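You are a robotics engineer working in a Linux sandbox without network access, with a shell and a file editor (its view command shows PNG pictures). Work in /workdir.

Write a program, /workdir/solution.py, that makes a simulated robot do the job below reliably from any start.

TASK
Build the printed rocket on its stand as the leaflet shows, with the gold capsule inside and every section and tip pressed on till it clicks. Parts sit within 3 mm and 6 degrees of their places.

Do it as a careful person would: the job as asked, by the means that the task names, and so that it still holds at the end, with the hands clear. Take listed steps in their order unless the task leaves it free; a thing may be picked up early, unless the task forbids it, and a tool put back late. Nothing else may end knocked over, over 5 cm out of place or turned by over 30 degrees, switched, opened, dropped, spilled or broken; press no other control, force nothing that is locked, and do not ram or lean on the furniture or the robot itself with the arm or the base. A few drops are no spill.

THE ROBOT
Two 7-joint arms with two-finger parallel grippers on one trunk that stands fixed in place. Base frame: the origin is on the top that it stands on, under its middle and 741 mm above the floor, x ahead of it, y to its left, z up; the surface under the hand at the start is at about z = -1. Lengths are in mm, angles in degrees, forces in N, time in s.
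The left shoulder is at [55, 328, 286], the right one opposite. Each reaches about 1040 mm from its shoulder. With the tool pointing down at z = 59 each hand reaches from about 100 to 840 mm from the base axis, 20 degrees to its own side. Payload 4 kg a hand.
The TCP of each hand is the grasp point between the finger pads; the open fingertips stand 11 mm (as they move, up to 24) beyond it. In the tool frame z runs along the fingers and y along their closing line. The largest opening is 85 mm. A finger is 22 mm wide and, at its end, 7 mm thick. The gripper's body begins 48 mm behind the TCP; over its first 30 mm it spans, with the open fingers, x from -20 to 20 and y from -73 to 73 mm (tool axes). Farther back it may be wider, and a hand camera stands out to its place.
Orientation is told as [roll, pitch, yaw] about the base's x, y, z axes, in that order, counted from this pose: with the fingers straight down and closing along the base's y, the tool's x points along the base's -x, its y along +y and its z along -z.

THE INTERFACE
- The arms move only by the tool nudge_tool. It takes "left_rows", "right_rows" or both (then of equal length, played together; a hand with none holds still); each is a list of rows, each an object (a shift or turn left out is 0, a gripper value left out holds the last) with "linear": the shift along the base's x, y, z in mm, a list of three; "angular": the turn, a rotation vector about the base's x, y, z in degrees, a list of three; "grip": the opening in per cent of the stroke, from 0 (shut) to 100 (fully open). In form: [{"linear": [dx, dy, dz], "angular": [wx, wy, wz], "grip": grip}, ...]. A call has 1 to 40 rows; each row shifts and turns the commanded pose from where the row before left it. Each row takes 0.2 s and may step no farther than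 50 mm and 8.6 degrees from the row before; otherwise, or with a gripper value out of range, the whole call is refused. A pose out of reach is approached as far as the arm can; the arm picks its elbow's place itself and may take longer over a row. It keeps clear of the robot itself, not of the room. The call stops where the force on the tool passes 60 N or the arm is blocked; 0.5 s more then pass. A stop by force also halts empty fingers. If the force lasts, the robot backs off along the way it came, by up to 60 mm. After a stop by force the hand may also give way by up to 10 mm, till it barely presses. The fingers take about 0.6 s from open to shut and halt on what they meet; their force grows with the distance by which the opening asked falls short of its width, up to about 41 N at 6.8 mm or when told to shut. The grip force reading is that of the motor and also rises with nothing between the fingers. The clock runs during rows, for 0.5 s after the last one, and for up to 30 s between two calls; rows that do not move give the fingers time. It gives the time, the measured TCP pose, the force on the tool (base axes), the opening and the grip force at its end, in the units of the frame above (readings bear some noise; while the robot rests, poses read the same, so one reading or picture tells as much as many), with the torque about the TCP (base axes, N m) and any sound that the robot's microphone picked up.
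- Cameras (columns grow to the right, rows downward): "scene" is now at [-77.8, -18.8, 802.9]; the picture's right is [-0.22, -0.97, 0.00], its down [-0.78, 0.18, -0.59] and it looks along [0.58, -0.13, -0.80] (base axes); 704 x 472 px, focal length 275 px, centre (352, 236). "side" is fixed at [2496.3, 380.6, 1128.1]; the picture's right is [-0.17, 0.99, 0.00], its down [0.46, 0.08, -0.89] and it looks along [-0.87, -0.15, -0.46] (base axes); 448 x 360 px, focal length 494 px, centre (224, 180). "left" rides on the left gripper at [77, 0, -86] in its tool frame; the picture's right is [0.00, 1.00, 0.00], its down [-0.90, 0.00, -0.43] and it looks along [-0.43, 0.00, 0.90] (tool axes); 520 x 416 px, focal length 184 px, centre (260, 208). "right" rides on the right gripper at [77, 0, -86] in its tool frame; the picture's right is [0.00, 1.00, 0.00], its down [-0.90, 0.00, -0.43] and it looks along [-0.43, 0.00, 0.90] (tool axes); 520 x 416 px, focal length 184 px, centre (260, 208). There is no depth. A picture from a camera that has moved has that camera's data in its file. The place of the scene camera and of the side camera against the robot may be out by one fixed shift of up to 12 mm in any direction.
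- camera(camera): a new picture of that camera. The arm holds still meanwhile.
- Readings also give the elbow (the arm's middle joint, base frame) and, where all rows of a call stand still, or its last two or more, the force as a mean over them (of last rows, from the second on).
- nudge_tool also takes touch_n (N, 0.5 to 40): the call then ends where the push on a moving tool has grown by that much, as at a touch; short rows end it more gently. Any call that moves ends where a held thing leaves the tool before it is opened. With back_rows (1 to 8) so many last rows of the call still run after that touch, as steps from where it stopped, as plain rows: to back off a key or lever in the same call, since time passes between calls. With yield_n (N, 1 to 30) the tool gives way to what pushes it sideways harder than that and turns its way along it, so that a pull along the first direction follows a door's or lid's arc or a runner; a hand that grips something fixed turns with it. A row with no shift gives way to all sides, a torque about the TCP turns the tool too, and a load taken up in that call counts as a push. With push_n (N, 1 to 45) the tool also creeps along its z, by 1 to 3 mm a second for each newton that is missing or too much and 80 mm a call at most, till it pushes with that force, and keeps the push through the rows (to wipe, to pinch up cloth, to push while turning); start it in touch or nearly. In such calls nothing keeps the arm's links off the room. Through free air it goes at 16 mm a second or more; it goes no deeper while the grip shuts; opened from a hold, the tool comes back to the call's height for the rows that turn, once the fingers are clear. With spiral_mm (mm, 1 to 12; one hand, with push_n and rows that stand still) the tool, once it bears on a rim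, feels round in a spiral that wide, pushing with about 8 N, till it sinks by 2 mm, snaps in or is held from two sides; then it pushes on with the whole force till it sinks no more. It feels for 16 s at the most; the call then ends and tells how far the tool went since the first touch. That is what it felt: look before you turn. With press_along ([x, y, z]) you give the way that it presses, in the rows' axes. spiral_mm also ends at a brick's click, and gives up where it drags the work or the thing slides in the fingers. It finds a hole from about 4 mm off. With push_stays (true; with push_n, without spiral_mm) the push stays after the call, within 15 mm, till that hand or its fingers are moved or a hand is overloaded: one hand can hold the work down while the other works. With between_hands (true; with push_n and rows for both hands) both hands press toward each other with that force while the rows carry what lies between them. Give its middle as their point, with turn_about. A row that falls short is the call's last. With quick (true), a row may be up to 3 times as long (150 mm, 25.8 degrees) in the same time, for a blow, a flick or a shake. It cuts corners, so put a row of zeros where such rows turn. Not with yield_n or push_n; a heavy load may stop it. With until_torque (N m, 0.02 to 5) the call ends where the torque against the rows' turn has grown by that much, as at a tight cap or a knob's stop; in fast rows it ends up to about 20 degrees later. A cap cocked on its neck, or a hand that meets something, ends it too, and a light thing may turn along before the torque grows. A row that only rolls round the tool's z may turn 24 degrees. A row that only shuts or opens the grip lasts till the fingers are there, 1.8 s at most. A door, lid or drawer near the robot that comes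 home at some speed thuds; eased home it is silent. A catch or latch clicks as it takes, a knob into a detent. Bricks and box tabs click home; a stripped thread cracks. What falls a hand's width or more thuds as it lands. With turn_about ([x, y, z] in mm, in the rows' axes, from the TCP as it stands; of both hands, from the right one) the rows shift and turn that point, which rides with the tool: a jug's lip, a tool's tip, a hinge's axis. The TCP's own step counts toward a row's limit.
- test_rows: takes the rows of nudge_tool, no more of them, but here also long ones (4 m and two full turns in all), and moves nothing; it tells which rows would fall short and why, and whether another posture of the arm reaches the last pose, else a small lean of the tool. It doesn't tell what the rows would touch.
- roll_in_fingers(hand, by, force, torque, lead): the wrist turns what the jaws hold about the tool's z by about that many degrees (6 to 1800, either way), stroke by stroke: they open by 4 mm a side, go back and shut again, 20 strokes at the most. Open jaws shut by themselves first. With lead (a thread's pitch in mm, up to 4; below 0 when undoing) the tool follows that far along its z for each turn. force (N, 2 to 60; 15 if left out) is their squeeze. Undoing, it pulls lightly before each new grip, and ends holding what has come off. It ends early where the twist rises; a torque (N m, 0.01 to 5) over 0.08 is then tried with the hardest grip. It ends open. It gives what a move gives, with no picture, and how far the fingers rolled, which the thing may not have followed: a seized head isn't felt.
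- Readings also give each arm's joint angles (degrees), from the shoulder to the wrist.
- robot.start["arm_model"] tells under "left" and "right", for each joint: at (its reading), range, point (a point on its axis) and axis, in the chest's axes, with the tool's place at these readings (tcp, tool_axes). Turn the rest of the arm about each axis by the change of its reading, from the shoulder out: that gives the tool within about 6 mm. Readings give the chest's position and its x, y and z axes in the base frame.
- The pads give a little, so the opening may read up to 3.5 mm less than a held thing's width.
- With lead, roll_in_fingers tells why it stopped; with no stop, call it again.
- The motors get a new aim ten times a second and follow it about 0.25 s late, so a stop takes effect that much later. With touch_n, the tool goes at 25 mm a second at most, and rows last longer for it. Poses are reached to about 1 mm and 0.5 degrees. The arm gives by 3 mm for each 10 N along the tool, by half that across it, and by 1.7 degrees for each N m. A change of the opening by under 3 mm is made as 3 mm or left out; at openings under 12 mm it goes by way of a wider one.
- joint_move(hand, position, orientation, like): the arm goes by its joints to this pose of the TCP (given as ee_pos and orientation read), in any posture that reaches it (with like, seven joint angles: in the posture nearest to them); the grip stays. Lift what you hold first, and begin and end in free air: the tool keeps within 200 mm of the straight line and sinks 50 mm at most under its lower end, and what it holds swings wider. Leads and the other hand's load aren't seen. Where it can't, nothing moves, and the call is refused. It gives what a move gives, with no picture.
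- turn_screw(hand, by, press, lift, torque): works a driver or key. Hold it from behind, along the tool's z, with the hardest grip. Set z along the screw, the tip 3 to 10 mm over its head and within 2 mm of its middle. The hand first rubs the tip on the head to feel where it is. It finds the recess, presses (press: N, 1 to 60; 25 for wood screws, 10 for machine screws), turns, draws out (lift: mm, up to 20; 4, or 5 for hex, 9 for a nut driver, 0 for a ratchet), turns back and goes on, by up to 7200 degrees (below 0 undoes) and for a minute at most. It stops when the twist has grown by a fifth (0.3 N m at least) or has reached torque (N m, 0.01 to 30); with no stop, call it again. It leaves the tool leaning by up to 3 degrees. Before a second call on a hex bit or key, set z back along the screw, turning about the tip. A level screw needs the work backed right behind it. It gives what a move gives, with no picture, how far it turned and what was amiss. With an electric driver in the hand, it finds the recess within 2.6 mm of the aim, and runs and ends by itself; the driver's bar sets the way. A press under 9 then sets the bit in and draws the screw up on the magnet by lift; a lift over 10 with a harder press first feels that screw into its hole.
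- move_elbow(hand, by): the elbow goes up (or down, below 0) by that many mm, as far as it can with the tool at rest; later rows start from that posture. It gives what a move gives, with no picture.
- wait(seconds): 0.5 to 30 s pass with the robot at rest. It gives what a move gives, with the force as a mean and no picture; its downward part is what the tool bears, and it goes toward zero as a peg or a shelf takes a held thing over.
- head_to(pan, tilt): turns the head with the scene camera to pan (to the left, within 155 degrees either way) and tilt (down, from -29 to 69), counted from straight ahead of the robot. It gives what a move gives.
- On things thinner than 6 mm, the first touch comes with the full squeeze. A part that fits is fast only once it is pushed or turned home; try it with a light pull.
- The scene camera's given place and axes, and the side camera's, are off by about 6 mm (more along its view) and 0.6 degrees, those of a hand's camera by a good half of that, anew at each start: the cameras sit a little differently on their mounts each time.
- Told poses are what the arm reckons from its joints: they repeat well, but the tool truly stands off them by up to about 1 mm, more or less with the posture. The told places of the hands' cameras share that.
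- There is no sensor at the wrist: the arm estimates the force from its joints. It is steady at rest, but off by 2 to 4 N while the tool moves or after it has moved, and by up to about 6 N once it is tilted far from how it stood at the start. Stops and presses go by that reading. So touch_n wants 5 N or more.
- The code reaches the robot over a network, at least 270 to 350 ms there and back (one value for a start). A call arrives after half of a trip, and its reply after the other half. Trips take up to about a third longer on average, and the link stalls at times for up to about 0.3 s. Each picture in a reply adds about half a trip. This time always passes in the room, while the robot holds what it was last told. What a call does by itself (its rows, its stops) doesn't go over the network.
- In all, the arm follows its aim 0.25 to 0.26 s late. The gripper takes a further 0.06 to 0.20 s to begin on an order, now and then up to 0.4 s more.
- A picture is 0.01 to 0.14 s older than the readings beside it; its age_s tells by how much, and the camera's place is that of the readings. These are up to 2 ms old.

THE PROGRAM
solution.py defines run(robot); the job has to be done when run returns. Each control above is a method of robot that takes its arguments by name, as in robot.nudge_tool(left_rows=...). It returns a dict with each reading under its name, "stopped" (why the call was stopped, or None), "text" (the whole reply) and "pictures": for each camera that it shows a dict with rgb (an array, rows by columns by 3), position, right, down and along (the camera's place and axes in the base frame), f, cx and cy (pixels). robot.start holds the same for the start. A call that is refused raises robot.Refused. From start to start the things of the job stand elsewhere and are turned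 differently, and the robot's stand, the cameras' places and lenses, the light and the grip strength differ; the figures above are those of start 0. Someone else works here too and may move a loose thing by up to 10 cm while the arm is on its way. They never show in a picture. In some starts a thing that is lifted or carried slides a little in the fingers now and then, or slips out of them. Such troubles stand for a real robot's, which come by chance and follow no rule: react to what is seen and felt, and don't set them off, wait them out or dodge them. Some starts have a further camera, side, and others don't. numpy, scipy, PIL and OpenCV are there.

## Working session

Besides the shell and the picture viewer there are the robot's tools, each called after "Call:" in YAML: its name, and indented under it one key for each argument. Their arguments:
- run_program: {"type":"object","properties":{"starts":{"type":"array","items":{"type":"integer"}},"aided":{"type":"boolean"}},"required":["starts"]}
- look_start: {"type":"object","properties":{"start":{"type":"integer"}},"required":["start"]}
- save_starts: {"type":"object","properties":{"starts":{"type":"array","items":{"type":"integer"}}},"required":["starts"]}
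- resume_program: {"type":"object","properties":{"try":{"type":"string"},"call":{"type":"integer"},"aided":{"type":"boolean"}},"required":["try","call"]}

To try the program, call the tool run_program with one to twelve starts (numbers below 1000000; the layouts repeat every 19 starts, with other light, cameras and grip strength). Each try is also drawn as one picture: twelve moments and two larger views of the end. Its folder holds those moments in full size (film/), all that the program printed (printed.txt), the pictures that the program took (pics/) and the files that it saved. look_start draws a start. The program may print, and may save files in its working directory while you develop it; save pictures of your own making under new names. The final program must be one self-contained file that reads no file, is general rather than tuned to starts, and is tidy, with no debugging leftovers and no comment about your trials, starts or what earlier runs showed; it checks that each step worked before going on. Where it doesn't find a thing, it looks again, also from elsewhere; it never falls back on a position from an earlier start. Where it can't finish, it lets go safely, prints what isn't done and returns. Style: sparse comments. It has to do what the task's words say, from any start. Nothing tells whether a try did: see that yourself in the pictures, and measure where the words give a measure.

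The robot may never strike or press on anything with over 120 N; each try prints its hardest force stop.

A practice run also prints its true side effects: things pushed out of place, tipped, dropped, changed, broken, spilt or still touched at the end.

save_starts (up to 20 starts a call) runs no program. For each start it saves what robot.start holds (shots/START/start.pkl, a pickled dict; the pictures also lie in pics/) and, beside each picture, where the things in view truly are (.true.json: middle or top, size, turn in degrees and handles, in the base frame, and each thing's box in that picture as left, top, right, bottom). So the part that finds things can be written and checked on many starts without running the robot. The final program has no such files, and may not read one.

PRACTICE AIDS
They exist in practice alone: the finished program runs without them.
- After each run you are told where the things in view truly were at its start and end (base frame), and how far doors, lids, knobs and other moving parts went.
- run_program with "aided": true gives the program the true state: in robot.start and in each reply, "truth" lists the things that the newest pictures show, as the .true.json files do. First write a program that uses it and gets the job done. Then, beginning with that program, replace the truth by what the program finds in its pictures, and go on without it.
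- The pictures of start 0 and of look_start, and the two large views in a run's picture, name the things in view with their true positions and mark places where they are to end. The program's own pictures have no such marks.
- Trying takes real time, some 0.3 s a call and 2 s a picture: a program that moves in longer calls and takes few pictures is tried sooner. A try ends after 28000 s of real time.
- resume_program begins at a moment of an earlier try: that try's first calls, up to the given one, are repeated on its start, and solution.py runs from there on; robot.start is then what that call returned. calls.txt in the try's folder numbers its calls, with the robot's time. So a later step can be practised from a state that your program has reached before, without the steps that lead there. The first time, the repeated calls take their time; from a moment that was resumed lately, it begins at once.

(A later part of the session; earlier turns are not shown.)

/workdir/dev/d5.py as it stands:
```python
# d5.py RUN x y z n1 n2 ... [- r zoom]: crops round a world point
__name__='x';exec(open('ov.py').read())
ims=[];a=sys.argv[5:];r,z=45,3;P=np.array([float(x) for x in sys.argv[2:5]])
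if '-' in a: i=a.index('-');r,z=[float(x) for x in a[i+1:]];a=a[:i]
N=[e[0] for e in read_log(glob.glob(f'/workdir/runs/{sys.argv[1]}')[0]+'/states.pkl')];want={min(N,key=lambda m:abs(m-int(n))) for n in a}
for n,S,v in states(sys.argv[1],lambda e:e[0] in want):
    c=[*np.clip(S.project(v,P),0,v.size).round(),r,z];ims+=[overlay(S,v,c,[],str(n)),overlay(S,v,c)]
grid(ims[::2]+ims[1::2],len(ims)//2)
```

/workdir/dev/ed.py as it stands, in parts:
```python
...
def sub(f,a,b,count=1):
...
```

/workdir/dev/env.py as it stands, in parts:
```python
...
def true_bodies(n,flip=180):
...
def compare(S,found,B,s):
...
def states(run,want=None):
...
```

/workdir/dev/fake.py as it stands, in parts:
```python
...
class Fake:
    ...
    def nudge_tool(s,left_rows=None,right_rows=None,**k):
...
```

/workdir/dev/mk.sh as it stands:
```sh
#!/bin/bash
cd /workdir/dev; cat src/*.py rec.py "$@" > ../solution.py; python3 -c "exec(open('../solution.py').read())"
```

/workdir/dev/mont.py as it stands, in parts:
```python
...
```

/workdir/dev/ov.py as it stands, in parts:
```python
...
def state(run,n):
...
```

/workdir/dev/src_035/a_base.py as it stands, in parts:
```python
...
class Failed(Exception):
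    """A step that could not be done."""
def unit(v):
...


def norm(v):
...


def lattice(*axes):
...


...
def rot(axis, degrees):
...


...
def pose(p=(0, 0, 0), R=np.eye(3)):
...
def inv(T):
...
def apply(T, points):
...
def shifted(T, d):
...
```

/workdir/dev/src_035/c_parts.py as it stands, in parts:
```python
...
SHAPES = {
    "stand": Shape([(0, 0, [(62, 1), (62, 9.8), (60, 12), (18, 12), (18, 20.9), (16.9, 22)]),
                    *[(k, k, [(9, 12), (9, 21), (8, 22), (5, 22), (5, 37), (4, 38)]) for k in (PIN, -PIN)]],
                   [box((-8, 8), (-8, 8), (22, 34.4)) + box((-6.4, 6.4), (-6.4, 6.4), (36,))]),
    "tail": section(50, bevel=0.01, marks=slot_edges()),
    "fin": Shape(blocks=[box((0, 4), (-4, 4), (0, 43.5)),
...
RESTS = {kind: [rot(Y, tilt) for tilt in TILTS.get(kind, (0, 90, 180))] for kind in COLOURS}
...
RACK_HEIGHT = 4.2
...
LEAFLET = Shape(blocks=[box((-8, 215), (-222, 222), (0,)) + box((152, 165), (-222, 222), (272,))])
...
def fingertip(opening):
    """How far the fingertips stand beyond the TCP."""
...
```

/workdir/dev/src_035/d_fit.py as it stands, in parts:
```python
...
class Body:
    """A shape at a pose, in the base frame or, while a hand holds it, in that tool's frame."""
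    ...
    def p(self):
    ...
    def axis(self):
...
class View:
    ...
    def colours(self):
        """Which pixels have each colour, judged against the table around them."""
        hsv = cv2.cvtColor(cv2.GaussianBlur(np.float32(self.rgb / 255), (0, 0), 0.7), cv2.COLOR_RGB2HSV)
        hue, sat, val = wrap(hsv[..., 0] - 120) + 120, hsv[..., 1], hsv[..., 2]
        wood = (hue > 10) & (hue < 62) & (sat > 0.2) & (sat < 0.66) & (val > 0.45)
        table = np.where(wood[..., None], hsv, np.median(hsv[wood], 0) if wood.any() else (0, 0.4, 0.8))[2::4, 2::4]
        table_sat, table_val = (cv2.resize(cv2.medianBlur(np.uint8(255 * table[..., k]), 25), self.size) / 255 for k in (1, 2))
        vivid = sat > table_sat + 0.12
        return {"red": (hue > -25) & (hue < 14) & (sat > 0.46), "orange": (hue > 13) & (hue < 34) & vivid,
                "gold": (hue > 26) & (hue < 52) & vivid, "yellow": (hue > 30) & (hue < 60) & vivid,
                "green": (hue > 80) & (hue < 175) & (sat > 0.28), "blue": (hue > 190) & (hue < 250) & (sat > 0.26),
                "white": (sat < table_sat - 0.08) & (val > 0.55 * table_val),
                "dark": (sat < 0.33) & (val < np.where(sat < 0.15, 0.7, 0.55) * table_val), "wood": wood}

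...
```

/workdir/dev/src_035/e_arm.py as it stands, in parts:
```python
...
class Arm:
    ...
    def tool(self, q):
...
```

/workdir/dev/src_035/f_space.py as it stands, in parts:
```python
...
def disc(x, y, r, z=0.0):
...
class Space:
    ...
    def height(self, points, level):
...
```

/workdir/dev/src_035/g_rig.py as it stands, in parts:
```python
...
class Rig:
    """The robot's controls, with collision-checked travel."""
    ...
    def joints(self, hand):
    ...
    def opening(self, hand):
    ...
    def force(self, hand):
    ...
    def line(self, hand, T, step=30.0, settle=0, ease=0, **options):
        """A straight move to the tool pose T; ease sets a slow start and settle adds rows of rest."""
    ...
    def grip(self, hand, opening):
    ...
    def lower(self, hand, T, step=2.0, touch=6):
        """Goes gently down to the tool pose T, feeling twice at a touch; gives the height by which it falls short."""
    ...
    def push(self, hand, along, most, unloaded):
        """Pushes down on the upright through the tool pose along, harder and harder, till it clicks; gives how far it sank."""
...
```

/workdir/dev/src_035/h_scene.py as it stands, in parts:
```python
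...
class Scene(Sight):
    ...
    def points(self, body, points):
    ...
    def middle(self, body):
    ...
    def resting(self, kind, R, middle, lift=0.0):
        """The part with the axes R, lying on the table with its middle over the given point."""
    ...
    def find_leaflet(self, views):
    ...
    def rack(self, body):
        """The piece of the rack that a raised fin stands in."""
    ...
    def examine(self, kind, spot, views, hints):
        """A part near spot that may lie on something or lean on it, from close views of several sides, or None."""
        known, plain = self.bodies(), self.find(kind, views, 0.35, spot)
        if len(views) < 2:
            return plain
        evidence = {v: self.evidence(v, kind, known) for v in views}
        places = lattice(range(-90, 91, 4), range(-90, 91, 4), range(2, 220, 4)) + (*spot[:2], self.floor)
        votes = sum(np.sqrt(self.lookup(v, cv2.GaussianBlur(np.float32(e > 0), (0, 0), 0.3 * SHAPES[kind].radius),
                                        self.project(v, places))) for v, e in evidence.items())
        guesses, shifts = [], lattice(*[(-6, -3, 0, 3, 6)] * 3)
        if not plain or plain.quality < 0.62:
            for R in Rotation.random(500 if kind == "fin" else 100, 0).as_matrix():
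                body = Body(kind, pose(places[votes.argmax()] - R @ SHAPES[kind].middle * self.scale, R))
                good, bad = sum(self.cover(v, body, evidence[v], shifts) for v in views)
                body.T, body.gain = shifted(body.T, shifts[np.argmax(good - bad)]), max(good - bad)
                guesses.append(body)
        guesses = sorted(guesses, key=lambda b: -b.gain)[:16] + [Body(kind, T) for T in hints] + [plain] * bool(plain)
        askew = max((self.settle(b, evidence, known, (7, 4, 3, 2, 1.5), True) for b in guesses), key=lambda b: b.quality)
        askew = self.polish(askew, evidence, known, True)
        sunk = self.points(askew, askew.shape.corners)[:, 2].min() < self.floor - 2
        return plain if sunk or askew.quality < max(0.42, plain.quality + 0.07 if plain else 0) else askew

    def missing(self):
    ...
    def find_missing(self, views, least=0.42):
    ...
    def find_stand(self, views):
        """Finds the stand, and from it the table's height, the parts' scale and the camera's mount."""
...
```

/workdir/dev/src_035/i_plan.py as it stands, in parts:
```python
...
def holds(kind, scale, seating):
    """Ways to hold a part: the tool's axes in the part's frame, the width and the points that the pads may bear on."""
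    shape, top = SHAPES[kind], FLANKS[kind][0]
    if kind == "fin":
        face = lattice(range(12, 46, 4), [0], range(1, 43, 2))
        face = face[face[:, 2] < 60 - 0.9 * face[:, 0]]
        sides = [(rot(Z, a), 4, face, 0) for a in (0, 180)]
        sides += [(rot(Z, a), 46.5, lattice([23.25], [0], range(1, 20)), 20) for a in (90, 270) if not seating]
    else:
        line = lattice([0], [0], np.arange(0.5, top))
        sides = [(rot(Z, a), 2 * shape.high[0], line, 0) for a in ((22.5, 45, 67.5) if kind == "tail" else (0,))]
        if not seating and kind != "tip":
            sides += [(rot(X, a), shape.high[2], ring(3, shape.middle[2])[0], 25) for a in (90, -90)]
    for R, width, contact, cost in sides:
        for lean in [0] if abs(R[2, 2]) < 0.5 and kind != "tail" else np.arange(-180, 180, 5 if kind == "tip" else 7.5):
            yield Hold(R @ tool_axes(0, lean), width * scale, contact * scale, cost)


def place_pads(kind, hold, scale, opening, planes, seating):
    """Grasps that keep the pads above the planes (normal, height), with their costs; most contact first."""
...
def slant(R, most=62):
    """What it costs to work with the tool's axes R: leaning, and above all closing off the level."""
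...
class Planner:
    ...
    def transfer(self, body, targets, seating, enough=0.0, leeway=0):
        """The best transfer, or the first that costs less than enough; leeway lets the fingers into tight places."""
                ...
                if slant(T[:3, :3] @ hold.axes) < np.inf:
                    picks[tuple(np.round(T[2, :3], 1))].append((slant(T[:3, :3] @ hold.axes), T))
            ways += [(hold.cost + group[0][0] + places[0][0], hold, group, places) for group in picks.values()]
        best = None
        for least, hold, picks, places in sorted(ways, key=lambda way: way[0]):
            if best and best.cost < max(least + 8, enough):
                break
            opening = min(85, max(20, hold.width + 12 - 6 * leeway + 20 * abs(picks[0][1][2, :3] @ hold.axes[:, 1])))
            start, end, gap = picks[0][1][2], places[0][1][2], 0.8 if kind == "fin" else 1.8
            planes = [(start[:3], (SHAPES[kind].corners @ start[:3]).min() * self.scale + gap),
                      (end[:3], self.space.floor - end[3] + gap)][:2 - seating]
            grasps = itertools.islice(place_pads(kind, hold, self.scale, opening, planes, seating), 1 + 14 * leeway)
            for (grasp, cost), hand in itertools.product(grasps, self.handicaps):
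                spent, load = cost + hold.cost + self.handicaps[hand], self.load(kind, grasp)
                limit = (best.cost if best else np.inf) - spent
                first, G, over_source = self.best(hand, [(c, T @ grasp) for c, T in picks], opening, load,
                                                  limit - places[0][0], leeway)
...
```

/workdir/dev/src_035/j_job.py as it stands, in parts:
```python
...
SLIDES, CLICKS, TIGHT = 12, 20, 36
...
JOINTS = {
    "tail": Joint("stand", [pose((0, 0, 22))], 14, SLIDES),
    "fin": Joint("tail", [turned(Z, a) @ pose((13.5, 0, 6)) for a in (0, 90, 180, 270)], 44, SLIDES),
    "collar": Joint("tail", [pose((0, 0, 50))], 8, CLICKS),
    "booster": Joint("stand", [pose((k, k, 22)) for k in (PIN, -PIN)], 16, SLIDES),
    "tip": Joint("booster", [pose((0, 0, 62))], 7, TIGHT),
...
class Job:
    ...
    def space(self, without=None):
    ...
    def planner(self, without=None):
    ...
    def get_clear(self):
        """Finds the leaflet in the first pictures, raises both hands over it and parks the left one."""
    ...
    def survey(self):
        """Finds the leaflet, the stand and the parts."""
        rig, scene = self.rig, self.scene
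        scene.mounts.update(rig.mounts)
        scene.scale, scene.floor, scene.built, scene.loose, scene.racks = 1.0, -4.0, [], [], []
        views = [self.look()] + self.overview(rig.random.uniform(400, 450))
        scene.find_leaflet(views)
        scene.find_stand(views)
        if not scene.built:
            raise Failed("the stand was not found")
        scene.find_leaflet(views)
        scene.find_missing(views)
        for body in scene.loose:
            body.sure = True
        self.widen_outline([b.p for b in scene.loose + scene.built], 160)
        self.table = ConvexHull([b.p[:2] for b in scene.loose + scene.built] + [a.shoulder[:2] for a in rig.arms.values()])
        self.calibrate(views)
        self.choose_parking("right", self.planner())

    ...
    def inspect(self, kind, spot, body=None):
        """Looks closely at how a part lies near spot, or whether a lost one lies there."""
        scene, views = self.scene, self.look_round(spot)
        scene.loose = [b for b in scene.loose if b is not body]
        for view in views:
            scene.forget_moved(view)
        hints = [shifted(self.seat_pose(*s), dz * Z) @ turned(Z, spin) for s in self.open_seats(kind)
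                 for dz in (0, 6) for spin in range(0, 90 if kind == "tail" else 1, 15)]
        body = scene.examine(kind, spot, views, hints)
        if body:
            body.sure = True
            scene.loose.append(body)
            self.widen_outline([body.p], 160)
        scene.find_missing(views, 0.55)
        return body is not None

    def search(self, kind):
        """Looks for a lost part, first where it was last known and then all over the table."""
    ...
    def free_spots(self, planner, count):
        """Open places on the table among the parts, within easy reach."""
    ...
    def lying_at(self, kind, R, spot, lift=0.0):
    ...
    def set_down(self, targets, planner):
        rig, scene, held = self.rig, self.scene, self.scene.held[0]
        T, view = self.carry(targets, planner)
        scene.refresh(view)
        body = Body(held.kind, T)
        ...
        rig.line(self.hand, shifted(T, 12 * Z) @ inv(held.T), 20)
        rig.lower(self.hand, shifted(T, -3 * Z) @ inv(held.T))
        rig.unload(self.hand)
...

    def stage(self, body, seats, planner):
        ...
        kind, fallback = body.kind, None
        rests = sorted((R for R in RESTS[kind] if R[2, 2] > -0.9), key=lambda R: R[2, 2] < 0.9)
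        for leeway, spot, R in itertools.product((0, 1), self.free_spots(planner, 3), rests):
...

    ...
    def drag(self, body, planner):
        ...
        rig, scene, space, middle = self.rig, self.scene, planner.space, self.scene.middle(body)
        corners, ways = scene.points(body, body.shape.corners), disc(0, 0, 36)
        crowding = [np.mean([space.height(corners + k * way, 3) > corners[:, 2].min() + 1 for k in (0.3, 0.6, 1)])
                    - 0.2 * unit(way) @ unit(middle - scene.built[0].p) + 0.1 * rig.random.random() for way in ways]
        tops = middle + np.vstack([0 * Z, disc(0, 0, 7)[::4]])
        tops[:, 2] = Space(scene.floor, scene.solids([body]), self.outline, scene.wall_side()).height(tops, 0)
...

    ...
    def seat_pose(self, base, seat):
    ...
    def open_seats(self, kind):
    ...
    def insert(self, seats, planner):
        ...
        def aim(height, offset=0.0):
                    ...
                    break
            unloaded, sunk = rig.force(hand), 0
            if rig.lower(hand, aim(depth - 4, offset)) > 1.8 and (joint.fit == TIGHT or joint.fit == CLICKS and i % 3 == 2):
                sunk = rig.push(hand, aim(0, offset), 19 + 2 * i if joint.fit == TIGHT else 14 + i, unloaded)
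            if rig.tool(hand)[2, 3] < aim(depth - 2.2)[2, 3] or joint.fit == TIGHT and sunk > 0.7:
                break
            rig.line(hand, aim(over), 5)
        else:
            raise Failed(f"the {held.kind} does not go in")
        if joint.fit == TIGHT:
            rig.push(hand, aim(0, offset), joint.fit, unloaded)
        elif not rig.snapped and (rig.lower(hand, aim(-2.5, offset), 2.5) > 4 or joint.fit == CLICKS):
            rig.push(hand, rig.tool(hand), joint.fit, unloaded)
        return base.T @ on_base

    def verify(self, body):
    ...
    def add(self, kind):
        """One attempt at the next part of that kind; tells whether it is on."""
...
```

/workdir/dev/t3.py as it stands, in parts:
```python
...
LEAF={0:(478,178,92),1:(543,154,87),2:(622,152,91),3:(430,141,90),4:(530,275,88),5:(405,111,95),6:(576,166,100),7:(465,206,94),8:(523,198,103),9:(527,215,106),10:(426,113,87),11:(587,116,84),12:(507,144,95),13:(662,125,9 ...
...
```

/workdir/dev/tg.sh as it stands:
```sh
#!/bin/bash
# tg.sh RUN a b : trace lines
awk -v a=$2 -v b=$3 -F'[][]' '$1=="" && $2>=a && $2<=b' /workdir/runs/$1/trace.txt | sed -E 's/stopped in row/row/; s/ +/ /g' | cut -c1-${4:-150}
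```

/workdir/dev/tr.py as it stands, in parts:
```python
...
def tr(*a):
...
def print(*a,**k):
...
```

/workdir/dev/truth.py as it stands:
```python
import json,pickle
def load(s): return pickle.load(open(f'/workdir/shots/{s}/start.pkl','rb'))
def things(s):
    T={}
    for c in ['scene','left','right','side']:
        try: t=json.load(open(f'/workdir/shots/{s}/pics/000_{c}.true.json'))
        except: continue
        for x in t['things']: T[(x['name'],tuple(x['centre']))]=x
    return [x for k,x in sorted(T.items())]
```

```bash
cd /workdir/dev; python3 d5.py 035_start42 297 -130 15 55 57 - 70 2.5; cat t2.py t4.py d4.py; cat rec.py | head -70
```

```text
import pickle,numpy as np,cv2
np.set_printoptions(precision=2,suppress=True,linewidth=170)
D=pickle.load(open('col.pkl','rb'))
def hsv(a): return cv2.cvtColor(a[None].astype(np.float32)/255,cv2.COLOR_RGB2HSV)[0]
im=np.full((1000,1500,3),255,np.uint8)
C={'table':(170,170,170),'band':(200,200,0),'capsule':(150,90,0),'booster':(255,120,0),'fin':(255,0,0),'nose':(255,0,255),'tip':(0,180,0),'tank':(0,0,255),'tail':(0,200,200),'cabin':(0,120,160),'stand':(90,90,90),'collar':(0,0,0)}
for k in C:
    L=D[k]
    M=np.array([[*np.median(a,0),*np.median(b,0)] for n,a,b in L]);H=hsv(M[:,:3]);Hb=hsv(M[:,3:]);H[:,0]=(H[:,0]+60)%360-60;Hb[:,0]=(Hb[:,0]+60)%360-60
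    P=lambda x:np.percentile(x,[0,3,50,97,100])
    print(k,len(L),'h',P(H[:,0]).round(),'s',P(H[:,1]),'v',P(H[:,2]),'v/vb',P(H[:,2]/Hb[:,2]),'s-sb',P(H[:,1]-Hb[:,1]))
    for h,hb in zip(H,Hb):
        cv2.circle(im,(int((min(h[0],90)+20)*6),int(980-h[1]*950)),3,C[k],-1);cv2.circle(im,(int(750+hb[1]*950),int(980-h[1]*950)),3,C[k],-1)
for i in range(11): im[980-95*i,::4]=0;im[::4,60*i]=0;im[::4,min(1499,750+95*i)]=0
cv2.imwrite('a.png',im[...,::-1])
exec(open('env.py').read())
import sys
def tb(x,s):
    k=NAME.get(x['name'],x['name']);R=rot(Z,x['yaw']);return Body(k,pose(np.array(x['centre'])-R@SHAPES[k].middle*s,R))
cases=[]
def multi(S,b,ev,known):
    f=S.settle(b,ev,known,(7,4,2,1.5,1.5))
    for _ in range(3):
        m=pose(f.shape.middle*S.scale)
        g=max((S.settle(f.moved(f.T@m@pose((x,y,0),rot(Z,a))@inv(m)),ev,known) for x,y,a in np.vstack([np.diag([3,2.5,5]),-np.diag([3,2.5,5])])),key=lambda b:b.quality)
        if g.quality<f.quality+.01: break
        f=g
    return f
for run in sys.argv[1:]:
    for n,S,v in states(run,lambda e:not e[4]['held']):
        t=v.truth;t=t['things'] if isinstance(t,dict) else t
        F=[tb(x,S.scale) for x in t if x['name']=='fin' and x['tilt']<3 and x['foot_top_z'][0]<8]
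        for T in F:
            T.T[2,3]=S.floor+RACK_HEIGHT*S.scale*(T.p[2]>S.floor+2)
        for T in F:
            d=T.T[:3,:3].T@(S.camera(v)[:3,3]-S.middle(T));known=[x for x in S.bodies() if x.kind!='fin' and x.kind is not RACK]+[f for f in F if f is not T]+[r for f in F for r in S.rack(f)]
            f=T.moved(T.T);S.fit([(v,f)],{f:[1,1,0,0,0,1]},known,(2,))
            if norm(d)<280 and f.seen>40: cases.append((S,v,T,known,int(np.degrees(np.arcsin(abs(unit(d)[1])))//8*8)))
print(len(cases))
for POLAR,PA,PB in((0,0,0),(1,.4,.5)):
    rng=np.random.default_rng(0);E={}
    for S,v,T,known,a in cases:
        ev={v:S.evidence(v,T.kind,known)}
        for i in range(2):
            m=pose(S.middle(T));b=T.moved(shifted(m@turned(Z,rng.uniform(-6,6))@inv(m)@T.T,rng.uniform(-4,4,3)*(1,1,0)))
            f=multi(S,b,ev,known);E.setdefault(a,[]).append((*(T.T[:3,:3].T@(S.middle(f)-S.middle(T)))[:2],wrap(heading(f.T[:3,0])-heading(T.T[:3,0])),f.score))
    print(POLAR,PA,PB)
    for k,e in sorted(E.items()): e=np.array(e);print('  ',k,len(e),'med',np.median(e,0),'mad',np.median(abs(e),0),'bad',(abs(e[:,:3])>(1.8,1.5,2)).sum(0))
# confirm on all logged pre-grasp views of cones
exec(open('env.py').read())
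import re,sys
for run in sorted(glob.glob(f'/workdir/runs/{sys.argv[1]}*')):
    N={int(m[1]):m[2] for m in re.finditer(r'\[(\d+)\]  confirm -> \w+ (tip|nose)',open(run+'/trace.txt').read())};prev=None;o=[]
    for n,S,v in states(run.split('/')[-1]):
        if n in N and v.truth:
            c=[b for b in prev.loose if b.kind==N[n]] or [b for b in S.loose if b.kind==N[n]]
            if prev.held: prev=S;c=[b for b in S.loose if b.kind==N[n]]
            if c:
                b=min(c,key=lambda b:norm((prev.middle(b)-v.tool[:3,3])[:2]));prev.mounts=S.mounts
                r=prev.confirm(b,v,n+2 in N);t=v.truth['things'] if isinstance(v.truth,dict) else v.truth;x=min(t,key=lambda x:norm(prev.middle(b)-x['centre']));a=angle_between(b.axis,Z)
                o.append('.' if r and abs(a-x['tilt'])<3 else f"{n} {b.kind} {r} {a:.0f}/{x['tilt']} q{b.quality:.2f}")
        prev=S
    print(run[14:],*o,flush=True)

# ---- dev recorder
import pickle, os, time
np.set_printoptions(precision=1,suppress=True,linewidth=170)
def _pack(r):
    r=dict(r)
    if 'pictures' in r: r['pictures']={k:{**p,'rgb':cv2.imencode('.png',p['rgb'])[1]} for k,p in r['pictures'].items() if k in HANDS or 'arm_model' in r or len(r['pictures'])==1}
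    return r
def _unpack(r):
    r=dict(r)
    if 'pictures' in r: r['pictures']={k:{**p,'rgb':cv2.imdecode(p['rgb'],1)} for k,p in r['pictures'].items()}
    return r
def read_log(path):
    out=[]
    with open(path,'rb') as f:
        while True:
            try: out.append(pickle.load(f))
            except EOFError: return out
class EndOfLog(BaseException): pass
class Rec:
    class Refused(Exception): pass
    def __init__(s,robot,log=None,upto=None,save='log.pkl'):
        s.robot=robot;s.old=read_log(log) if log else [];s.f=open(save,'wb') if save else None;s.n=0;s.truth=None
        if upto is not None:
            k=[i for i,e in enumerate(s.old) if e[3]==upto][0];s.old=s.old[:k+1]
        e=s.old.pop(0) if s.old else ('start',{},_pack(robot.start),0)
        s.start=_unpack(e[2]);s.put(e)
    def put(s,e):
        if s.f: pickle.dump(e,s.f);s.f.flush()
    def __getattr__(s,name):
        def call(**k):
            if s.old:
                e=s.old.pop(0)
                if e[0]!=name: raise EndOfLog(f'diverged at {e[3]}: {name} vs {e[0]}')
            elif s.robot is None: raise EndOfLog('end')
            else:
                try: e=(name,k,_pack(getattr(s.robot,name)(**k)),s.n+1)
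                except s.robot.Refused as x: e=(name,k,str(x),s.n)
            s.n=e[3];s.put(e)
            if name=='camera': s.truth=e[2].get('truth')
            if isinstance(e[2],str): raise s.Refused(e[2])
            return _unpack(e[2])
        return call
```

View /workdir/dev/a.png

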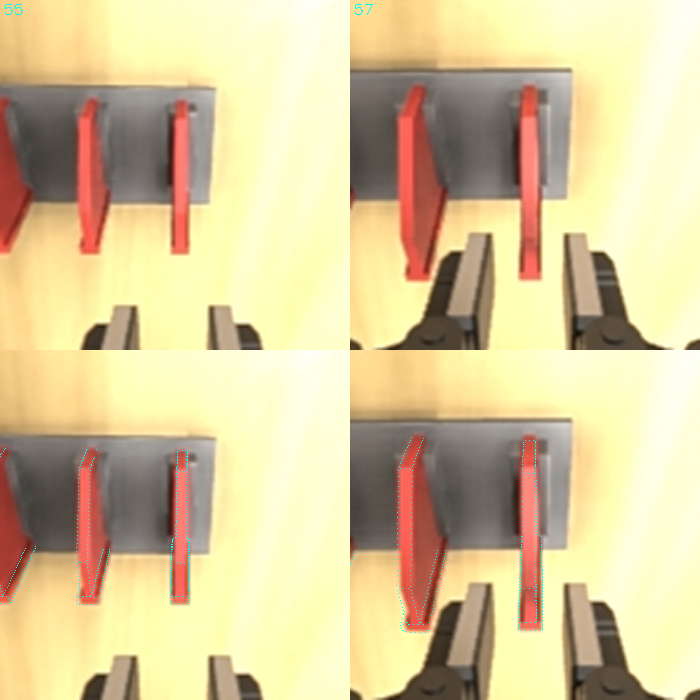

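```bash
cd /workdir/dev; cat ed.py; cat > x1.py <<'EOF'
from ed import *
sub('j',"""        for body in scene.loose:
            body.sure = True
        self.widen""","""        for body in scene.loose:
            body.sure = body.kind != "fin" or bool(scene.rack(body))
        self.widen""")
sub('j',"""            unloaded, sunk = rig.force(hand), 0
            if rig.lower(hand, aim(depth - 4, offset)) > 1.8 and (joint.fit == TIGHT or joint.fit == CLICKS and i % 3 == 2):
                sunk = rig.push(hand, aim(0, offset), 19 + 2 * i if joint.fit == TIGHT else 14 + i, unloaded)
            if rig.tool(hand)[2, 3] < aim(depth - 2.2)[2, 3] or joint.fit == TIGHT and sunk > 0.7:
                break
            rig.line(hand, aim(over), 5)
        else:
            raise Failed(f"the {held.kind} does not go in")
        if joint.fit == TIGHT:
            rig.push(hand, aim(0, offset), joint.fit, unloaded)
        elif not rig.snapped and (rig.lower(hand, aim(-2.5, offset), 2.5) > 4 or joint.fit == CLICKS):
            rig.push(hand, rig.tool(hand), joint.fit, unloaded)
        return base.T @ on_base
""","""            if self.enter(aim(0, offset), depth, joint.fit, i):
                return base.T @ on_base
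            rig.line(hand, aim(over), 5)
        raise Failed(f"the {held.kind} does not go in")

    def enter(self, home, depth, fit, attempt):
        \"\"\"Lowers the tool toward the pose home, where the held part is that deep in its seat; tells whether it went in.\"\"\"
        rig, hand = self.rig, self.hand
        unloaded, sunk = rig.force(hand), 0
        if rig.lower(hand, shifted(home, (depth - 4) * Z)) > 1.8 and (fit == TIGHT or fit == CLICKS and attempt % 3 == 2):
            sunk = rig.push(hand, home, 19 + 2 * attempt if fit == TIGHT else 14 + attempt, unloaded)
        if (rig.tool(hand) - home)[2, 3] > depth - 2.2 and not (fit == TIGHT and sunk > 0.7):
            return False
        if fit == TIGHT:
            rig.push(hand, home, fit, unloaded)
        elif not rig.snapped and (rig.lower(hand, shifted(home, -2.5 * Z), 2.5) > 4 or fit == CLICKS):
            rig.push(hand, rig.tool(hand), fit, unloaded)
        return fit != SLIDES or (rig.tool(hand) - home)[2, 3] < depth / 2 + 2
""")
sub('d',"""        vivid = sat > table_sat + 0.12
        return {"red": (hue > -25) & (hue < 14) & (sat > 0.46), "orange": (hue > 13) & (hue < 34) & vivid,
""","""        vivid, reddish = sat > table_sat + 0.12, (hue > -25) & (hue < 22) & (sat > 0.46)
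        return {"red": ndimage.binary_dilation(reddish & (hue < 14), iterations=2, mask=reddish),
                "orange": (hue > 13) & (hue < 34) & vivid,
""")
EOF
python3 x1.py
cat > sv.py <<'EOF'
# sv.py RUNPREFIX... : survey regression on logged pictures
exec(open('env.py').read())
import sys,re
for run in sorted(r for a in sys.argv[1:] for r in glob.glob(f'/workdir/runs/{a}*')):
    n0=int(re.search(r'\[(\d+)\] calibrate',open(run+'/trace.txt').read())[1]);V=[];st=int(run.split('start')[-1])
    for n,S,v in states(run.split('/')[-1]):
        if n>n0: break
        if not V: S0=S
        v.drift=np.zeros(3);V.append(v)
    S=S0;S.scale,S.floor=1.0,-4.0;t=time.time()
    S.find_leaflet(V);S.find_stand(V);S.find_leaflet(V);S.find_missing(V)
    B,s,z0=true_bodies(st);o=compare(S,S.loose,B,s)
    print(run[14:],re.sub(r'(tan|boo|tip|ban|cap|col|tai|cab) 0\.[5-9]\d(?! !!) ?','',o),'low'*sum(b.kind=='fin' and not S.rack(b) for b in S.loose),'%.0fs'%(time.time()-t),flush=True)
EOF
export OMP_NUM_THREADS=1; (python3 sv.py 035 032 > o1.txt 2>&1 &  python3 sv.py 033 034 > o2.txt 2>&1; wait); cat o1.txt o2.txt
```

```text
import re
def sub(f,a,b,count=1):
    p='/workdir/dev/'+(f if f.endswith('.py') else 'src/'+[x for x in __import__('os').listdir('/workdir/dev/src') if x.startswith(f)][0]);s=open(p).read()
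    assert s.count(a)==count,(s.count(a),a[:70]);open(p,'w').write(s.replace(a,b))
def fn(f,name,new):
    """replace the def called name (method or function) by new text ('' deletes)"""
    p='/workdir/dev/src/'+[x for x in __import__('os').listdir('/workdir/dev/src') if x.startswith(f)][0];L=open(p).read().split('\n')
    hits=[i for i,l in enumerate(L) if re.match(r'\s{0,4}def '+name+r'\(',l)];assert len(hits)==1,(name,hits);i=hits[0];ind=len(L[i])-len(L[i].lstrip())
    j=i+1
    while j<len(L) and (not L[j].strip() or len(L[j])-len(L[j].lstrip())>ind): j+=1
    k=j
    while not L[k-1].strip(): k-=1
    L[i:k if new else j]=new.strip('\n').split('\n') if new else []
    open(p,'w').write('\n'.join(L))
032_start0 nos 0.81 fin 0.70 fin 0.64 fin 0.65 fin 0.74 MISSING stand  14s
032_start4 nos 0.87 fin 0.72 fin 0.74 fin 0.75 fin 0.52 !!5mm/0 MISSING stand low 20s
032_start6 nos 0.80 fin 0.60 fin 0.59 fin 0.57 fin 0.51 MISSING stand  21s
032_start7 nos 0.90 fin 0.61 fin 0.62 fin 0.65 fin 0.57 MISSING stand  17s
035_start20 nos 0.73 fin 0.71 fin 0.59 fin 0.54 fin 0.45 !!6mm/0 MISSING stand low 28s
035_start21 nos 0.87 fin 0.63 fin 0.69 fin 0.66 fin 0.73 MISSING stand  16s
035_start22 nos 0.75 fin 0.66 fin 0.60 fin 0.58 fin 0.60 MISSING stand  19s
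035_start24 nos 0.87 fin 0.73 fin 0.77 fin 0.75 fin 0.78 MISSING stand  14s
035_start38 nos 0.80 fin 0.71 fin 0.67 fin 0.67 fin 0.70 MISSING stand  14s
035_start42 nos 0.76 fin 0.69 fin 0.69 fin 0.61 fin 0.67 cab 0.48 MISSING capsule stand  29s
033_start10 nos 0.87 fin 0.71 fin 0.75 fin 0.71 fin 0.66 MISSING stand  12s
033_start11 nos 0.76 fin 0.73 fin 0.75 fin 0.71 fin 0.76 MISSING stand  20s
033_start12 nos 0.85 fin 0.53 fin 0.53 fin 0.55 fin 0.53 MISSING stand  28s
033_start13 nos 0.75 fin 0.70 fin 0.63 fin 0.70 fin 0.73 MISSING stand  13s
033_start8 nos 0.87 fin 0.66 fin 0.68 fin 0.61 fin 0.58 !!2mm/13 MISSING tip stand  15s
033_start9 nos 0.85 fin 0.63 fin 0.67 fin 0.68 fin 0.74 MISSING stand  12s
034_start14 nos 0.75 fin 0.79 fin 0.76 fin 0.76 fin 0.74 MISSING stand  16s
034_start15 nos 0.76 !!8mm/0 fin 0.64 !!7mm/2 fin 0.60 !!7mm/1 fin 0.84 !!7mm/0 fin 0.55 tan 0.81 !!6mm/0 boo 0.68 !!6mm/0 boo 0.84 !!6mm/0 tip 0.71 !!8mm/0 tip 0.91 !!8mm/0 ban 0.77 !!6mm/0 cap 0.60 !!7mm/0 col 0.83 !!6mm/0 tai 0.73 !!7mm/1 cab 0.61 !!7mm/0 MISSING stand low 19s
034_start16 nos 0.73 fin 0.56 fin 0.57 fin 0.55 fin 0.49 MISSING tip stand  33s
034_start17 nos 0.90 fin 0.71 fin 0.67 fin 0.66 fin 0.62 MISSING stand  13s
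034_start18 nos 0.74 fin 0.63 fin 0.67 fin 0.67 fin 0.62 MISSING stand  13s
034_start9 nos 0.84 fin 0.66 fin 0.68 fin 0.72 fin 0.49 !!6mm/2 MISSING stand low 17s
```

```bash
cd /workdir/dev; cat > t5.py <<'EOF'
# t5.py: planning for parts lying on other faces
__name__='x';exec(open('t3.py').read())
def setup(n,built=('tail',)):
    B,s,z0=true_bodies(n);R=Fake(n);R.state['stopped']=None;J=Job(R);S=J.scene
    def fl(v): S.leaflet=[Body(LEAFLET,pose((*LEAF[n][:2],z0),rot(Z,LEAF[n][2])))]
    def fs(v): S.scale,S.floor=s,z0;S.built=[b for b in B if b.kind=='stand'];S.built[0].T[2,3]=z0
    def fm(v,l=0):
        for b in B:
            if b.kind!='stand' and b.kind in S.missing():
                Rr=rot(Z,30)@RESTS[b.kind][0] if b.kind in('tip','nose') else b.T[:3,:3]
                b=S.resting(b.kind,Rr,S.middle(b),RACK_HEIGHT*(b.kind=='fin'));b.sure=True;S.loose.append(b);S.racks+=S.rack(b)
    S.find_leaflet,S.find_stand,S.find_missing=fl,fs,fm;S.refresh=lambda v:0;S.confirm=lambda *a:True
    def fit(pairs,*a,**k):
        for v,b in pairs: b.score=.8;b.seen=100
    S.fit=fit;J.get_clear();J.survey();J.located=True
    for k in built:
        S.loose.remove([b for b in S.loose if b.kind==k][0]);S.built.append(Body(k,J.seat_pose(*J.open_seats(k)[0])))
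    return J
EOF
cat > x1.py <<'EOF'
exec(open('t5.py').read())
s=1.0
for R0 in RESTS['fin'][1:]:
    print(R0[2])
    for hold in holds('fin',s,False):
        a,b=slant(R0@hold.axes),slant(hold.axes)
        if a<np.inf and b<np.inf and hold.axes[2,2]<-.47:
            planes=[(R0[2],(SHAPES['fin'].corners@R0[2]).min()+.8),(Z,.8)]
            g=list(itertools.islice(place_pads('fin',hold,s,hold.width+12,planes,False),1))
            print('  w',hold.width,'%.0f %.0f'%(a,b),[(x[:3,3],round(c)) for x,c in g])
EOF
python3 x1.py; ./tg.sh 035_start20 150 215 140 | grep -v sight_rocket
```

```text
[1. 0. 0.]
  w 4.0 55 17 [(array([33.4,  0. , 42.6]), 6)]
  w 4.0 44 24 [(array([35.9,  0. , 41.4]), 6)]
  w 4.0 33 33 [(array([36.8,  0. , 40.4]), 6)]
  w 4.0 24 44 [(array([38. ,  0. , 39.2]), 6)]
  w 4.0 17 55 [(array([38.3,  0. , 37. ]), 5)]
  w 4.0 17 55 [(array([38.9, -0. , 36.9]), 5)]
  w 4.0 24 44 [(array([37.9, -0. , 39.4]), 6)]
  w 4.0 33 33 [(array([36.8, -0. , 40.4]), 6)]
  w 4.0 44 24 [(array([35.4, -0. , 41.9]), 6)]
  w 4.0 55 17 [(array([33.4, -0. , 42. ]), 5)]
[-0.  1.  0.]
  w 46.5 58 17 []
  w 46.5 46 24 []
  w 46.5 36 33 []
  w 46.5 27 44 []
  w 46.5 20 55 []
  w 46.5 20 55 []
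  w 46.5 27 44 []
  w 46.5 36 33 []
  w 46.5 46 24 []
  w 46.5 58 17 []
[-0. -1.  0.]
  w 46.5 20 55 []
  w 46.5 27 44 []
  w 46.5 36 33 []
  w 46.5 46 24 []
  w 46.5 58 17 []
  w 46.5 58 17 []
  w 46.5 46 24 []
  w 46.5 36 33 []
  w 46.5 27 44 []
  w 46.5 20 55 []
[153] lower -> short 3.9 off [0. 0.6] at [727.9 -4.8 66.6] F [0.8 1. 4.1] op 0.0 t 342 
[156] add =========== fin
[165] inspect -> True fin [762.1 -13.9 3.7] yaw 142.2 tilt 90.0 q0.65
[165] stage 
[165] drag 
[170] lower -> short 8.0 off [0.5 0.6] at [719.4 -21.5 28.8] F [-2. -0.3 1.5] op 0.0 t 383 row 5 (right hand): the force on the to
[174] add =========== fin
[183] inspect -> True fin [782. -38.6 3.8] yaw 143.6 tilt 90.0 q0.69
[183] stage 
[183] drag 
[189] lower -> short 8.5 off [0.1 0.3] at [739.9 -48.8 29.4] F [-0.8 -0.8 2.4] op 0.0 t 435 row 5 (right hand): the force on the to
[193] add =========== fin
[202] inspect -> True fin [817.2 -50.8 3.8] yaw 143.5 tilt 90.0 q0.68
[202] stage 
[202] drag 
[208] lower -> short 9.4 off [-0.1 0. ] at [771.5 -62.3 29.6] F [-1.4 0.5 1.2] op 0.0 t 485 row 6 (right hand): the force on the to
[212] add =========== fin
```

```bash
cd /workdir/dev; cat > x1.py <<'EOF'
from ed import *
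sub('i',"lattice([23.25], [0], range(1, 20)), 20)","lattice([23.25], range(-3, 4), range(1, 20)), 20)")
exec(open('t5.py').read())
for s in (.93,1.08):
  for R0 in RESTS['fin'][2:3]:
    for hold in holds('fin',s,False):
        a,b=slant(R0@hold.axes),slant(hold.axes)
        if a<np.inf and b<np.inf and hold.axes[2,2]<-.47:
            planes=[(R0[2],(SHAPES['fin'].corners@R0[2]).min()*s+.8),(Z,.8)]
            g=list(itertools.islice(place_pads('fin',hold,s,hold.width+12,planes,False),1))
            print('  w %.0f %.0f %.0f'%(hold.width,a,b),[(apply(x,[(k,0,fingertip(hold.width)) for k in (11,-11)])[:,1:].ravel(),round(c)) for x,c in g])
for n in (2,4):
    J=setup(n,['tail','collar','tank','band','cabin']);S=J.scene;S.loose=[b for b in S.loose if b.kind=='nose'];P=J.planner(S.loose[0]);spot=J.free_spots(P,1)[0]
    seats=[J.seat_pose(*s) for s in J.open_seats('nose')]
    for R in RESTS['nose'][:2]:
        up=[b.T for b in J.lying_at('nose',np.eye(3),spot)]
        print(n,[(lambda p,q:(p and round(p.cost),q and round(q.cost)))(P.transfer(b,seats,True),P.transfer(b,up,False)) for b in J.lying_at('nose',R,spot)])
EOF
OMP_NUM_THREADS=1 python3 x1.py; ./tg.sh 035_start21 0 900 150 | grep -E "nose|stage|PRINT|HEARD a thud" | tail -42 | grep -v "add ==" | cut -c1-120
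```

```text
  w 43 58 17 [(array([-0.5, 13.2, 18.5,  2.2]), 25)]
  w 43 46 24 [(array([-0.6, 14.6, 16.9,  1.2]), 27)]
  w 43 36 33 []
  w 43 27 44 []
  w 43 20 55 []
  w 43 20 55 []
  w 43 27 44 []
  w 43 36 33 [(array([14.8,  1.4, -0.7, 16.9]), 30)]
  w 43 46 24 [(array([17. ,  2.4, -0.5, 15.8]), 32)]
  w 43 58 17 [(array([18.4,  2.3, -0.7, 13.3]), 22)]
  w 50 58 17 [(array([-1. , 13.7, 18.1,  2.7]), 17)]
  w 50 46 24 [(array([-0.8, 15.5, 16.6,  2.1]), 21)]
  w 50 36 33 [(array([-0.8, 16.8, 14.7,  1.3]), 22)]
  w 50 27 44 [(array([-0.9, 19.3, 12.5,  1.9]), 21)]
  w 50 20 55 [(array([-0.9, 20.6, 10.1,  1.6]), 20)]
  w 50 20 55 [(array([10.1,  1.7, -0.9, 20.7]), 19)]
  w 50 27 44 [(array([12.5,  1.1, -0.9, 18.5]), 20)]
  w 50 36 33 [(array([14.8,  1.8, -0.7, 17.4]), 23)]
  w 50 46 24 [(array([16.6,  2.1, -0.8, 15.4]), 21)]
  w 50 58 17 [(array([18.1,  1.5, -0.9, 12.5]), 17)]
2 [(88, 92), (88, 92), (117, 170), (246, None), (None, None), (120, 131), (111, None), (136, None), (111, 152), (106, 113), (101, 102), (90, 93)]
2 [(127, None), (150, None), (None, None), (None, None), (None, None), (None, None), (None, None), (None, None), (None, None), (190, None), (135, None), (126, None)]
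4 [(88, 90), (88, 90), (161, 165), (None, None), (None, None), (119, 121), (112, 133), (130, None), (110, 149), (106, 111), (100, 99), (90, 91)]
4 [(128, None), (139, None), (198, None), (None, None), (None, None), (None, None), (None, None), (None, None), (None, None), (183, None), (134, None), (126, None)]
[534] inspect -> False nose [ 704.9 -197. 20.5] yaw -156.3 tilt 113.0 q0.75
[548] inspect -> True nose [ 705.2 -197.7 18.9] yaw -158.1 tilt 112.7 q0.84
[548] stage 
[548] pick nose [ 705.2 -197.7 18.9] yaw -158.1 tilt 112.7 q0.84 right cost 30 lean 1/20 w 42.7
[552] confirm -> True nose [ 704.7 -197.8 18.9] yaw -157.9 tilt 112.7 q0.88
[554] confirm -> True nose [ 704.9 -198.1 18.9] yaw -157.4 tilt 112.7 q0.82
[567] pick nose [202. 105. 13.9] yaw -180.0 tilt 92.0 q0.00 right cost 108 lean 32/60 w 42.7
[571] confirm -> False nose [192.7 99.7 20.6] yaw -7.6 tilt 113.0 q0.72
[583] inspect -> True nose [192.8 100.1 20.6] yaw -7.1 tilt 113.0 q0.68
[583] stage 
[583] pick nose [192.8 100.1 20.6] yaw -7.1 tilt 113.0 q0.68 right cost 15 lean 8/13 w 42.7
[586] confirm -> True nose [192.3 99.9 20.5] yaw -7.1 tilt 113.0 q0.83
[588] confirm -> True nose [192.3 100.6 20.4] yaw -6.8 tilt 113.0 q0.78
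[599] pick nose [202. 105. 13.9] yaw -180.0 tilt 92.0 q0.00 right cost 108 lean 32/60 w 42.7
[604] confirm -> False nose [192.7 99.4 20.6] yaw -4.5 tilt 113.0 q0.74
[617] inspect -> True nose [193.2 99.5 20.5] yaw -3.9 tilt 113.0 q0.69
[617] stage 
[617] pick nose [193.2 99.5 20.5] yaw -3.9 tilt 113.0 q0.69 right cost 15 lean 8/13 w 42.7
[620] confirm -> True nose [192.5 99.8 20.5] yaw -4.0 tilt 113.0 q0.83
[622] confirm -> True nose [192.3 100. 20.4] yaw -3.6 tilt 113.0 q0.78
[633] pick nose [202. 105. 13.9] yaw -180.0 tilt 92.0 q0.00 right cost 108 lean 32/60 w 42.7
[638] confirm -> False nose [193.1 105.1 20.6] yaw -0.9 tilt 113.0 q0.73
[651] inspect -> True nose [193.3 105.3 20.6] yaw -0.1 tilt 113.0 q0.68
[651] stage 
[651] pick nose [193.3 105.3 20.6] yaw -0.1 tilt 113.0 q0.68 right cost 15 lean 8/13 w 42.7
[654] confirm -> True nose [192.8 105.7 20.6] yaw 0.0 tilt 113.0 q0.81
[656] confirm -> True nose [192.7 105.8 20.3] yaw 0.7 tilt 113.0 q0.75
[668] pick nose [202. 105. 13.9] yaw -180.0 tilt 92.0 q0.00 right cost 108 lean 32/60 w 42.7
[673] confirm -> True nose [201.6 105.3 13.9] yaw 179.4 tilt 92.0 q0.70
[675] confirm -> True nose [201.4 105.7 13.9] yaw -179.8 tilt 92.0 q0.64
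[679] TRUTH held err [0.4 0.5 1.6] tilt 92/96 nose cone
[685] TRUTH held err [-0.3 -1.2 -0.6] tilt 0/4 nose cone
[687] TRUTH held err [ 0.2 -1.8 -0.4] tilt 0/4 nose cone
[729] REVIEW nose [-0. 0.2 0.3] 0.5 seen 298 score 0.82
[732] PRINT The rocket is built.
```

```bash
cd /workdir/runs; for f in $(grep -l "slipped out" 0[23]*/trace.txt); do echo "== $f"; grep -B6 "slipped out" $f | grep -E "\] pick|slipped|HEARD| pick ->" | cut -c1-130; done; echo; grep -h -E "\] pick nose.*tilt 11.*lean [456].?/" 0[23]*/trace.txt | cut -c1-130; cd ../dev; cat lg.py; cat sm.sh
```

```text
== 022_start0/trace.txt
[185]  pick -> True at [ 628.2 -228.   164. ] F [ 2.  -0.5  0. ] op 23.6 t 378  
[186] HEARD thud [1.0, 0.8, 0.0]
[186] PRINT booster: it slipped out of the fingers
[206]  pick -> True at [777.5 -79.8 164.2] F [ 1.3  0.6 -0.3] op 23.6 t 423  
[207] HEARD thud [3.7, 1.0, 2.3]
[207] PRINT booster: it slipped out of the fingers
[320]  pick -> True at [ 471.2 -129.3  117. ] F [ 1.1 -0.3  1.1] op 23.2 t 629  
[324] PRINT tip: it slipped out of the fingers
== 033_start8/trace.txt
[463] PRINT nose: it slipped out of the fingers
== 034_start16/trace.txt
[136]  pick -> True at [338.5 104.  122.2] F [-1.1  2.1 -0.6] op 3.9 t 327  
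[137] HEARD thud [-0.2, 1.3, -0.4]
[137] PRINT fin: it slipped out of the fingers
== 034_start9/trace.txt
[96] pick fin [295.2  -7.1  -2. ] yaw 30.2 tilt 0.0 q0.68 right cost 33 lean 0/0 w 3.9
[105] PRINT fin: it slipped out of the fingers
== 035_start21/trace.txt
[490] pick nose [ 845.  -174.6   13.8] yaw 127.0 tilt 92.0 q0.82 right cost 51 lean 20/13 w 42.7
[499] PRINT nose: it slipped out of the fingers
[522]  pick -> True at [ 843.5 -175.2  116.5] F [-1.1 -2.4 -1.4] op 42.4 t 1018  
[523] HEARD thud [0.2, 0.5, -0.2]
[523] PRINT nose: it slipped out of the fingers
== 035_start24/trace.txt
[214]  pick -> True at [ 597.7 -330.9  156. ] F [-1.6 -0.1  0.3] op 23.1 t 447  
[215] HEARD thud [-1.1, 0.0, -1.1]
[215] PRINT booster: it slipped out of the fingers

[504] pick nose [161.5  96.1  19.3] yaw -168.3 tilt 112.6 q0.80 right cost 156 lean 57/60 w 42.7
[592] pick nose [381.8   3.2  18.6] yaw -11.7 tilt 111.3 q0.72 right cost 134 lean 51/60 w 43.8
# lg.py RUN a b : calls a..b
import sys,glob,pickle,numpy as np
np.set_printoptions(precision=1,suppress=True)
run=glob.glob(f'/workdir/runs/{sys.argv[1]}*')[0];a,b=map(int,sys.argv[2:4])
with open(run+'/log.pkl','rb') as f:
    while True:
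        try: e=pickle.load(f)
        except EOFError: break
        if e[3]>b: break
        if e[3]<a: continue
        k=dict(e[1]);h=k.pop('camera',None) or k.pop('hand',None) or ('left' if 'left_rows' in k else 'right');rows=k.pop(h+'_rows',None);r=e[2]
        d=f"{len(rows)}r {np.sum([x.get('linear',(0,0,0)) for x in rows],0)} g{rows[0].get('grip','')} "+' '.join(f'{x}={np.round(y,2)}' for x,y in k.items()) if rows else e[0]+(' '+str(np.array(k['like']).round()) if 'like' in k else '')
        if isinstance(r,str): print(e[3],d,r);continue
        if e[0]=='camera': print(e[3],'camera');continue
        print(e[3],h[0],d,'->',r[h+'_ee_pos'],'F',r.get(h+'_mean force',r[h+'_contact_force']),'op',r[h+'_opening'],r.get('heard') or '',(r['stopped'] or '').replace('stopped in ','').replace('the force on the tool','F')[:int(sys.argv[4]) if len(sys.argv)>4 else 140])
#!/bin/bash
# sm.sh RUNPREFIX : compact summary
for d in /workdir/runs/$1*; do echo "== $(basename $d)"; python3 - $d <<'PY'
import sys,re
out=[]
for l in open(sys.argv[1]+'/trace.txt'):
    m=re.match(r'\[(\d+)\]\s+(\w+) ?(.*)',l)
    if not m:
        if 'Error' in l or 'File' in l: out.append('\n'+l.strip())
        continue
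    n,k,r=m.groups()
    if k=='add': out.append(f'|{n}:'+r.split()[-1][:3])
    elif k=='pick' and not r.startswith('->'): out.append(('L' if ' left ' in r else 'R')+re.search(r'lean (\S+)',r)[1])
    elif k=='pick' and 'False' in r: out.append('REPLAN')
    elif k in('stage','drag','search','press','find_rocket'): out.append(k)
    elif k=='push': out.append('p%s/%s'%re.match(r'-> (\d+) sunk (\S+)',r).groups())
    elif k=='HEARD': out.append('*'+r.split()[0].replace('snap','')+'%.0f'%float(r.split()[-1][:-1]))
    elif k=='PRINT': out.append(f'<{n} {r}>')
    elif k=='TRUTH': out.append(f'<{n} T {r[9:]}>')
    elif k=='check_held' and 'True' in r: out.append('SLID')
    elif k=='verify' and float(r.split('] ')[1].split()[0])<0.55: out.append('v'+r[2:])
    elif k=='sight_rocket' and float(r.split()[1])<0.47: out.append(f'match{n}:'+r.split()[1])
    elif k=='REVIEW':
        v=[float(x) for x in re.findall(r'-?\d+\.?\d*',r)]
        if v[4]>0 and (sum(x*x for x in v[:3])>4 or v[3]>3 or v[5]<.42): out.append(f'<R {r}>')
print(' '.join(out))
PY
done
```

```bash
cd /workdir/dev; cat > x1.py <<'EOF'
from ed import *
sub('j',"key=lambda R: R[2, 2] < 0.9)","key=lambda R: (R[2, 2] < 0.9) * (1 + norm(R[2] - body.T[2, :3])))")
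sub('j',"""        rests = sorted((R for R in RESTS[kind] if R[2, 2] > -0.9), key=lambda R: (R[2, 2] < 0.9) * (1 + norm(R[2] - body.T[2, :3])))
""","""        rests = sorted((R for R in RESTS[kind] if R[2, 2] > -0.9), key=lambda R: (R[2, 2] < 0.9, abs(R[2, 2] - body.axis[2])))
""")
sub('j',"""        corners, ways = scene.points(body, body.shape.corners), disc(0, 0, 36)
        crowding = [np.mean([space.height(corners + k * way, 3) > corners[:, 2].min() + 1 for k in (0.3, 0.6, 1)])
                    - 0.2 * unit(way) @ unit(middle - scene.built[0].p) + 0.1 * rig.random.random() for way in ways]
""","""        corners, ways, outward = scene.points(body, body.shape.corners), disc(0, 0, 36), middle - scene.built[0].p
        wish = outward if norm(outward[:2]) < 110 else self.table.points.mean(0) @ np.eye(2, 3) - middle
        crowding = [np.mean([space.height(corners + k * way, 3) > corners[:, 2].min() + 1 for k in (0.3, 0.6, 1)])
                    - 0.2 * unit(way) @ unit(wish) + 0.1 * rig.random.random() for way in ways]
""")
sub('j',"for dz in (0, 6) for spin","for dz in range(0, JOINTS[kind].depth, 6) for spin")
sub('j',"shifted(T, -3 * Z) @ inv(held.T))","shifted(T, -8 * Z) @ inv(held.T))")
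sub('i','0.8 if kind == "fin" else 1.8','0.3 if kind == "fin" else 1.8')
sub('h',"""        if len(views) < 2:
            return plain
""","""        if plain and norm((self.middle(plain) - self.built[0].p)[:2]) < 60 * self.scale:
            plain, hints = None, [*hints, plain.T]
        if len(views) < 2:
            return plain
""")
EOF
python3 x1.py; cat > drop.py <<'EOF'

# ---- dev: drops
DROP={'p':{'fin':.5},'other':.3,'left':0,'f':0}
def _drops():
    pick,swing=Job.pick,Rig.swing;rng=[];done=set()
    def p2(s,b,*a):
        if not rng: rng.append(np.random.default_rng(int(s.rig.robot.start['pictures']['left']['rgb'].sum())))
        key=len(s.scene.built);DROP['left']=0;r=pick(s,b,*a)
        if r and key not in done:
            done.add(key);DROP['left']=rng[0].random()<DROP['p'].get(b.kind,DROP['other']);DROP['f']=max(0,rng[0].uniform(-.2,.9))
        return r
    def s2(s,h,q):
        if not(s.holding and DROP['left']): return swing(s,h,q)
        DROP['left']=0;q0=s.joints(h)
        if DROP['f']: swing(s,h,q0+DROP['f']*(q-q0))
        d=unit((s.arms[h].tool(q)-s.tool(h))[:3,3]*(1,1,0))*12;g=(s.opening(h)+8)/.85
        s.robot.nudge_tool(**{h+'_rows':[{'linear':d.tolist(),'grip':g}]*3});tr('PRINT DROP',s.tool(h)[:3,3].round())
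        s.aims[h]=shifted(s.aims[h],3*d);s.grip(h,0)
    Job.pick,Rig.swing=p2,s2
_drops()
EOF
./mk.sh tr.py drop.py
```

```text
(no output)
```

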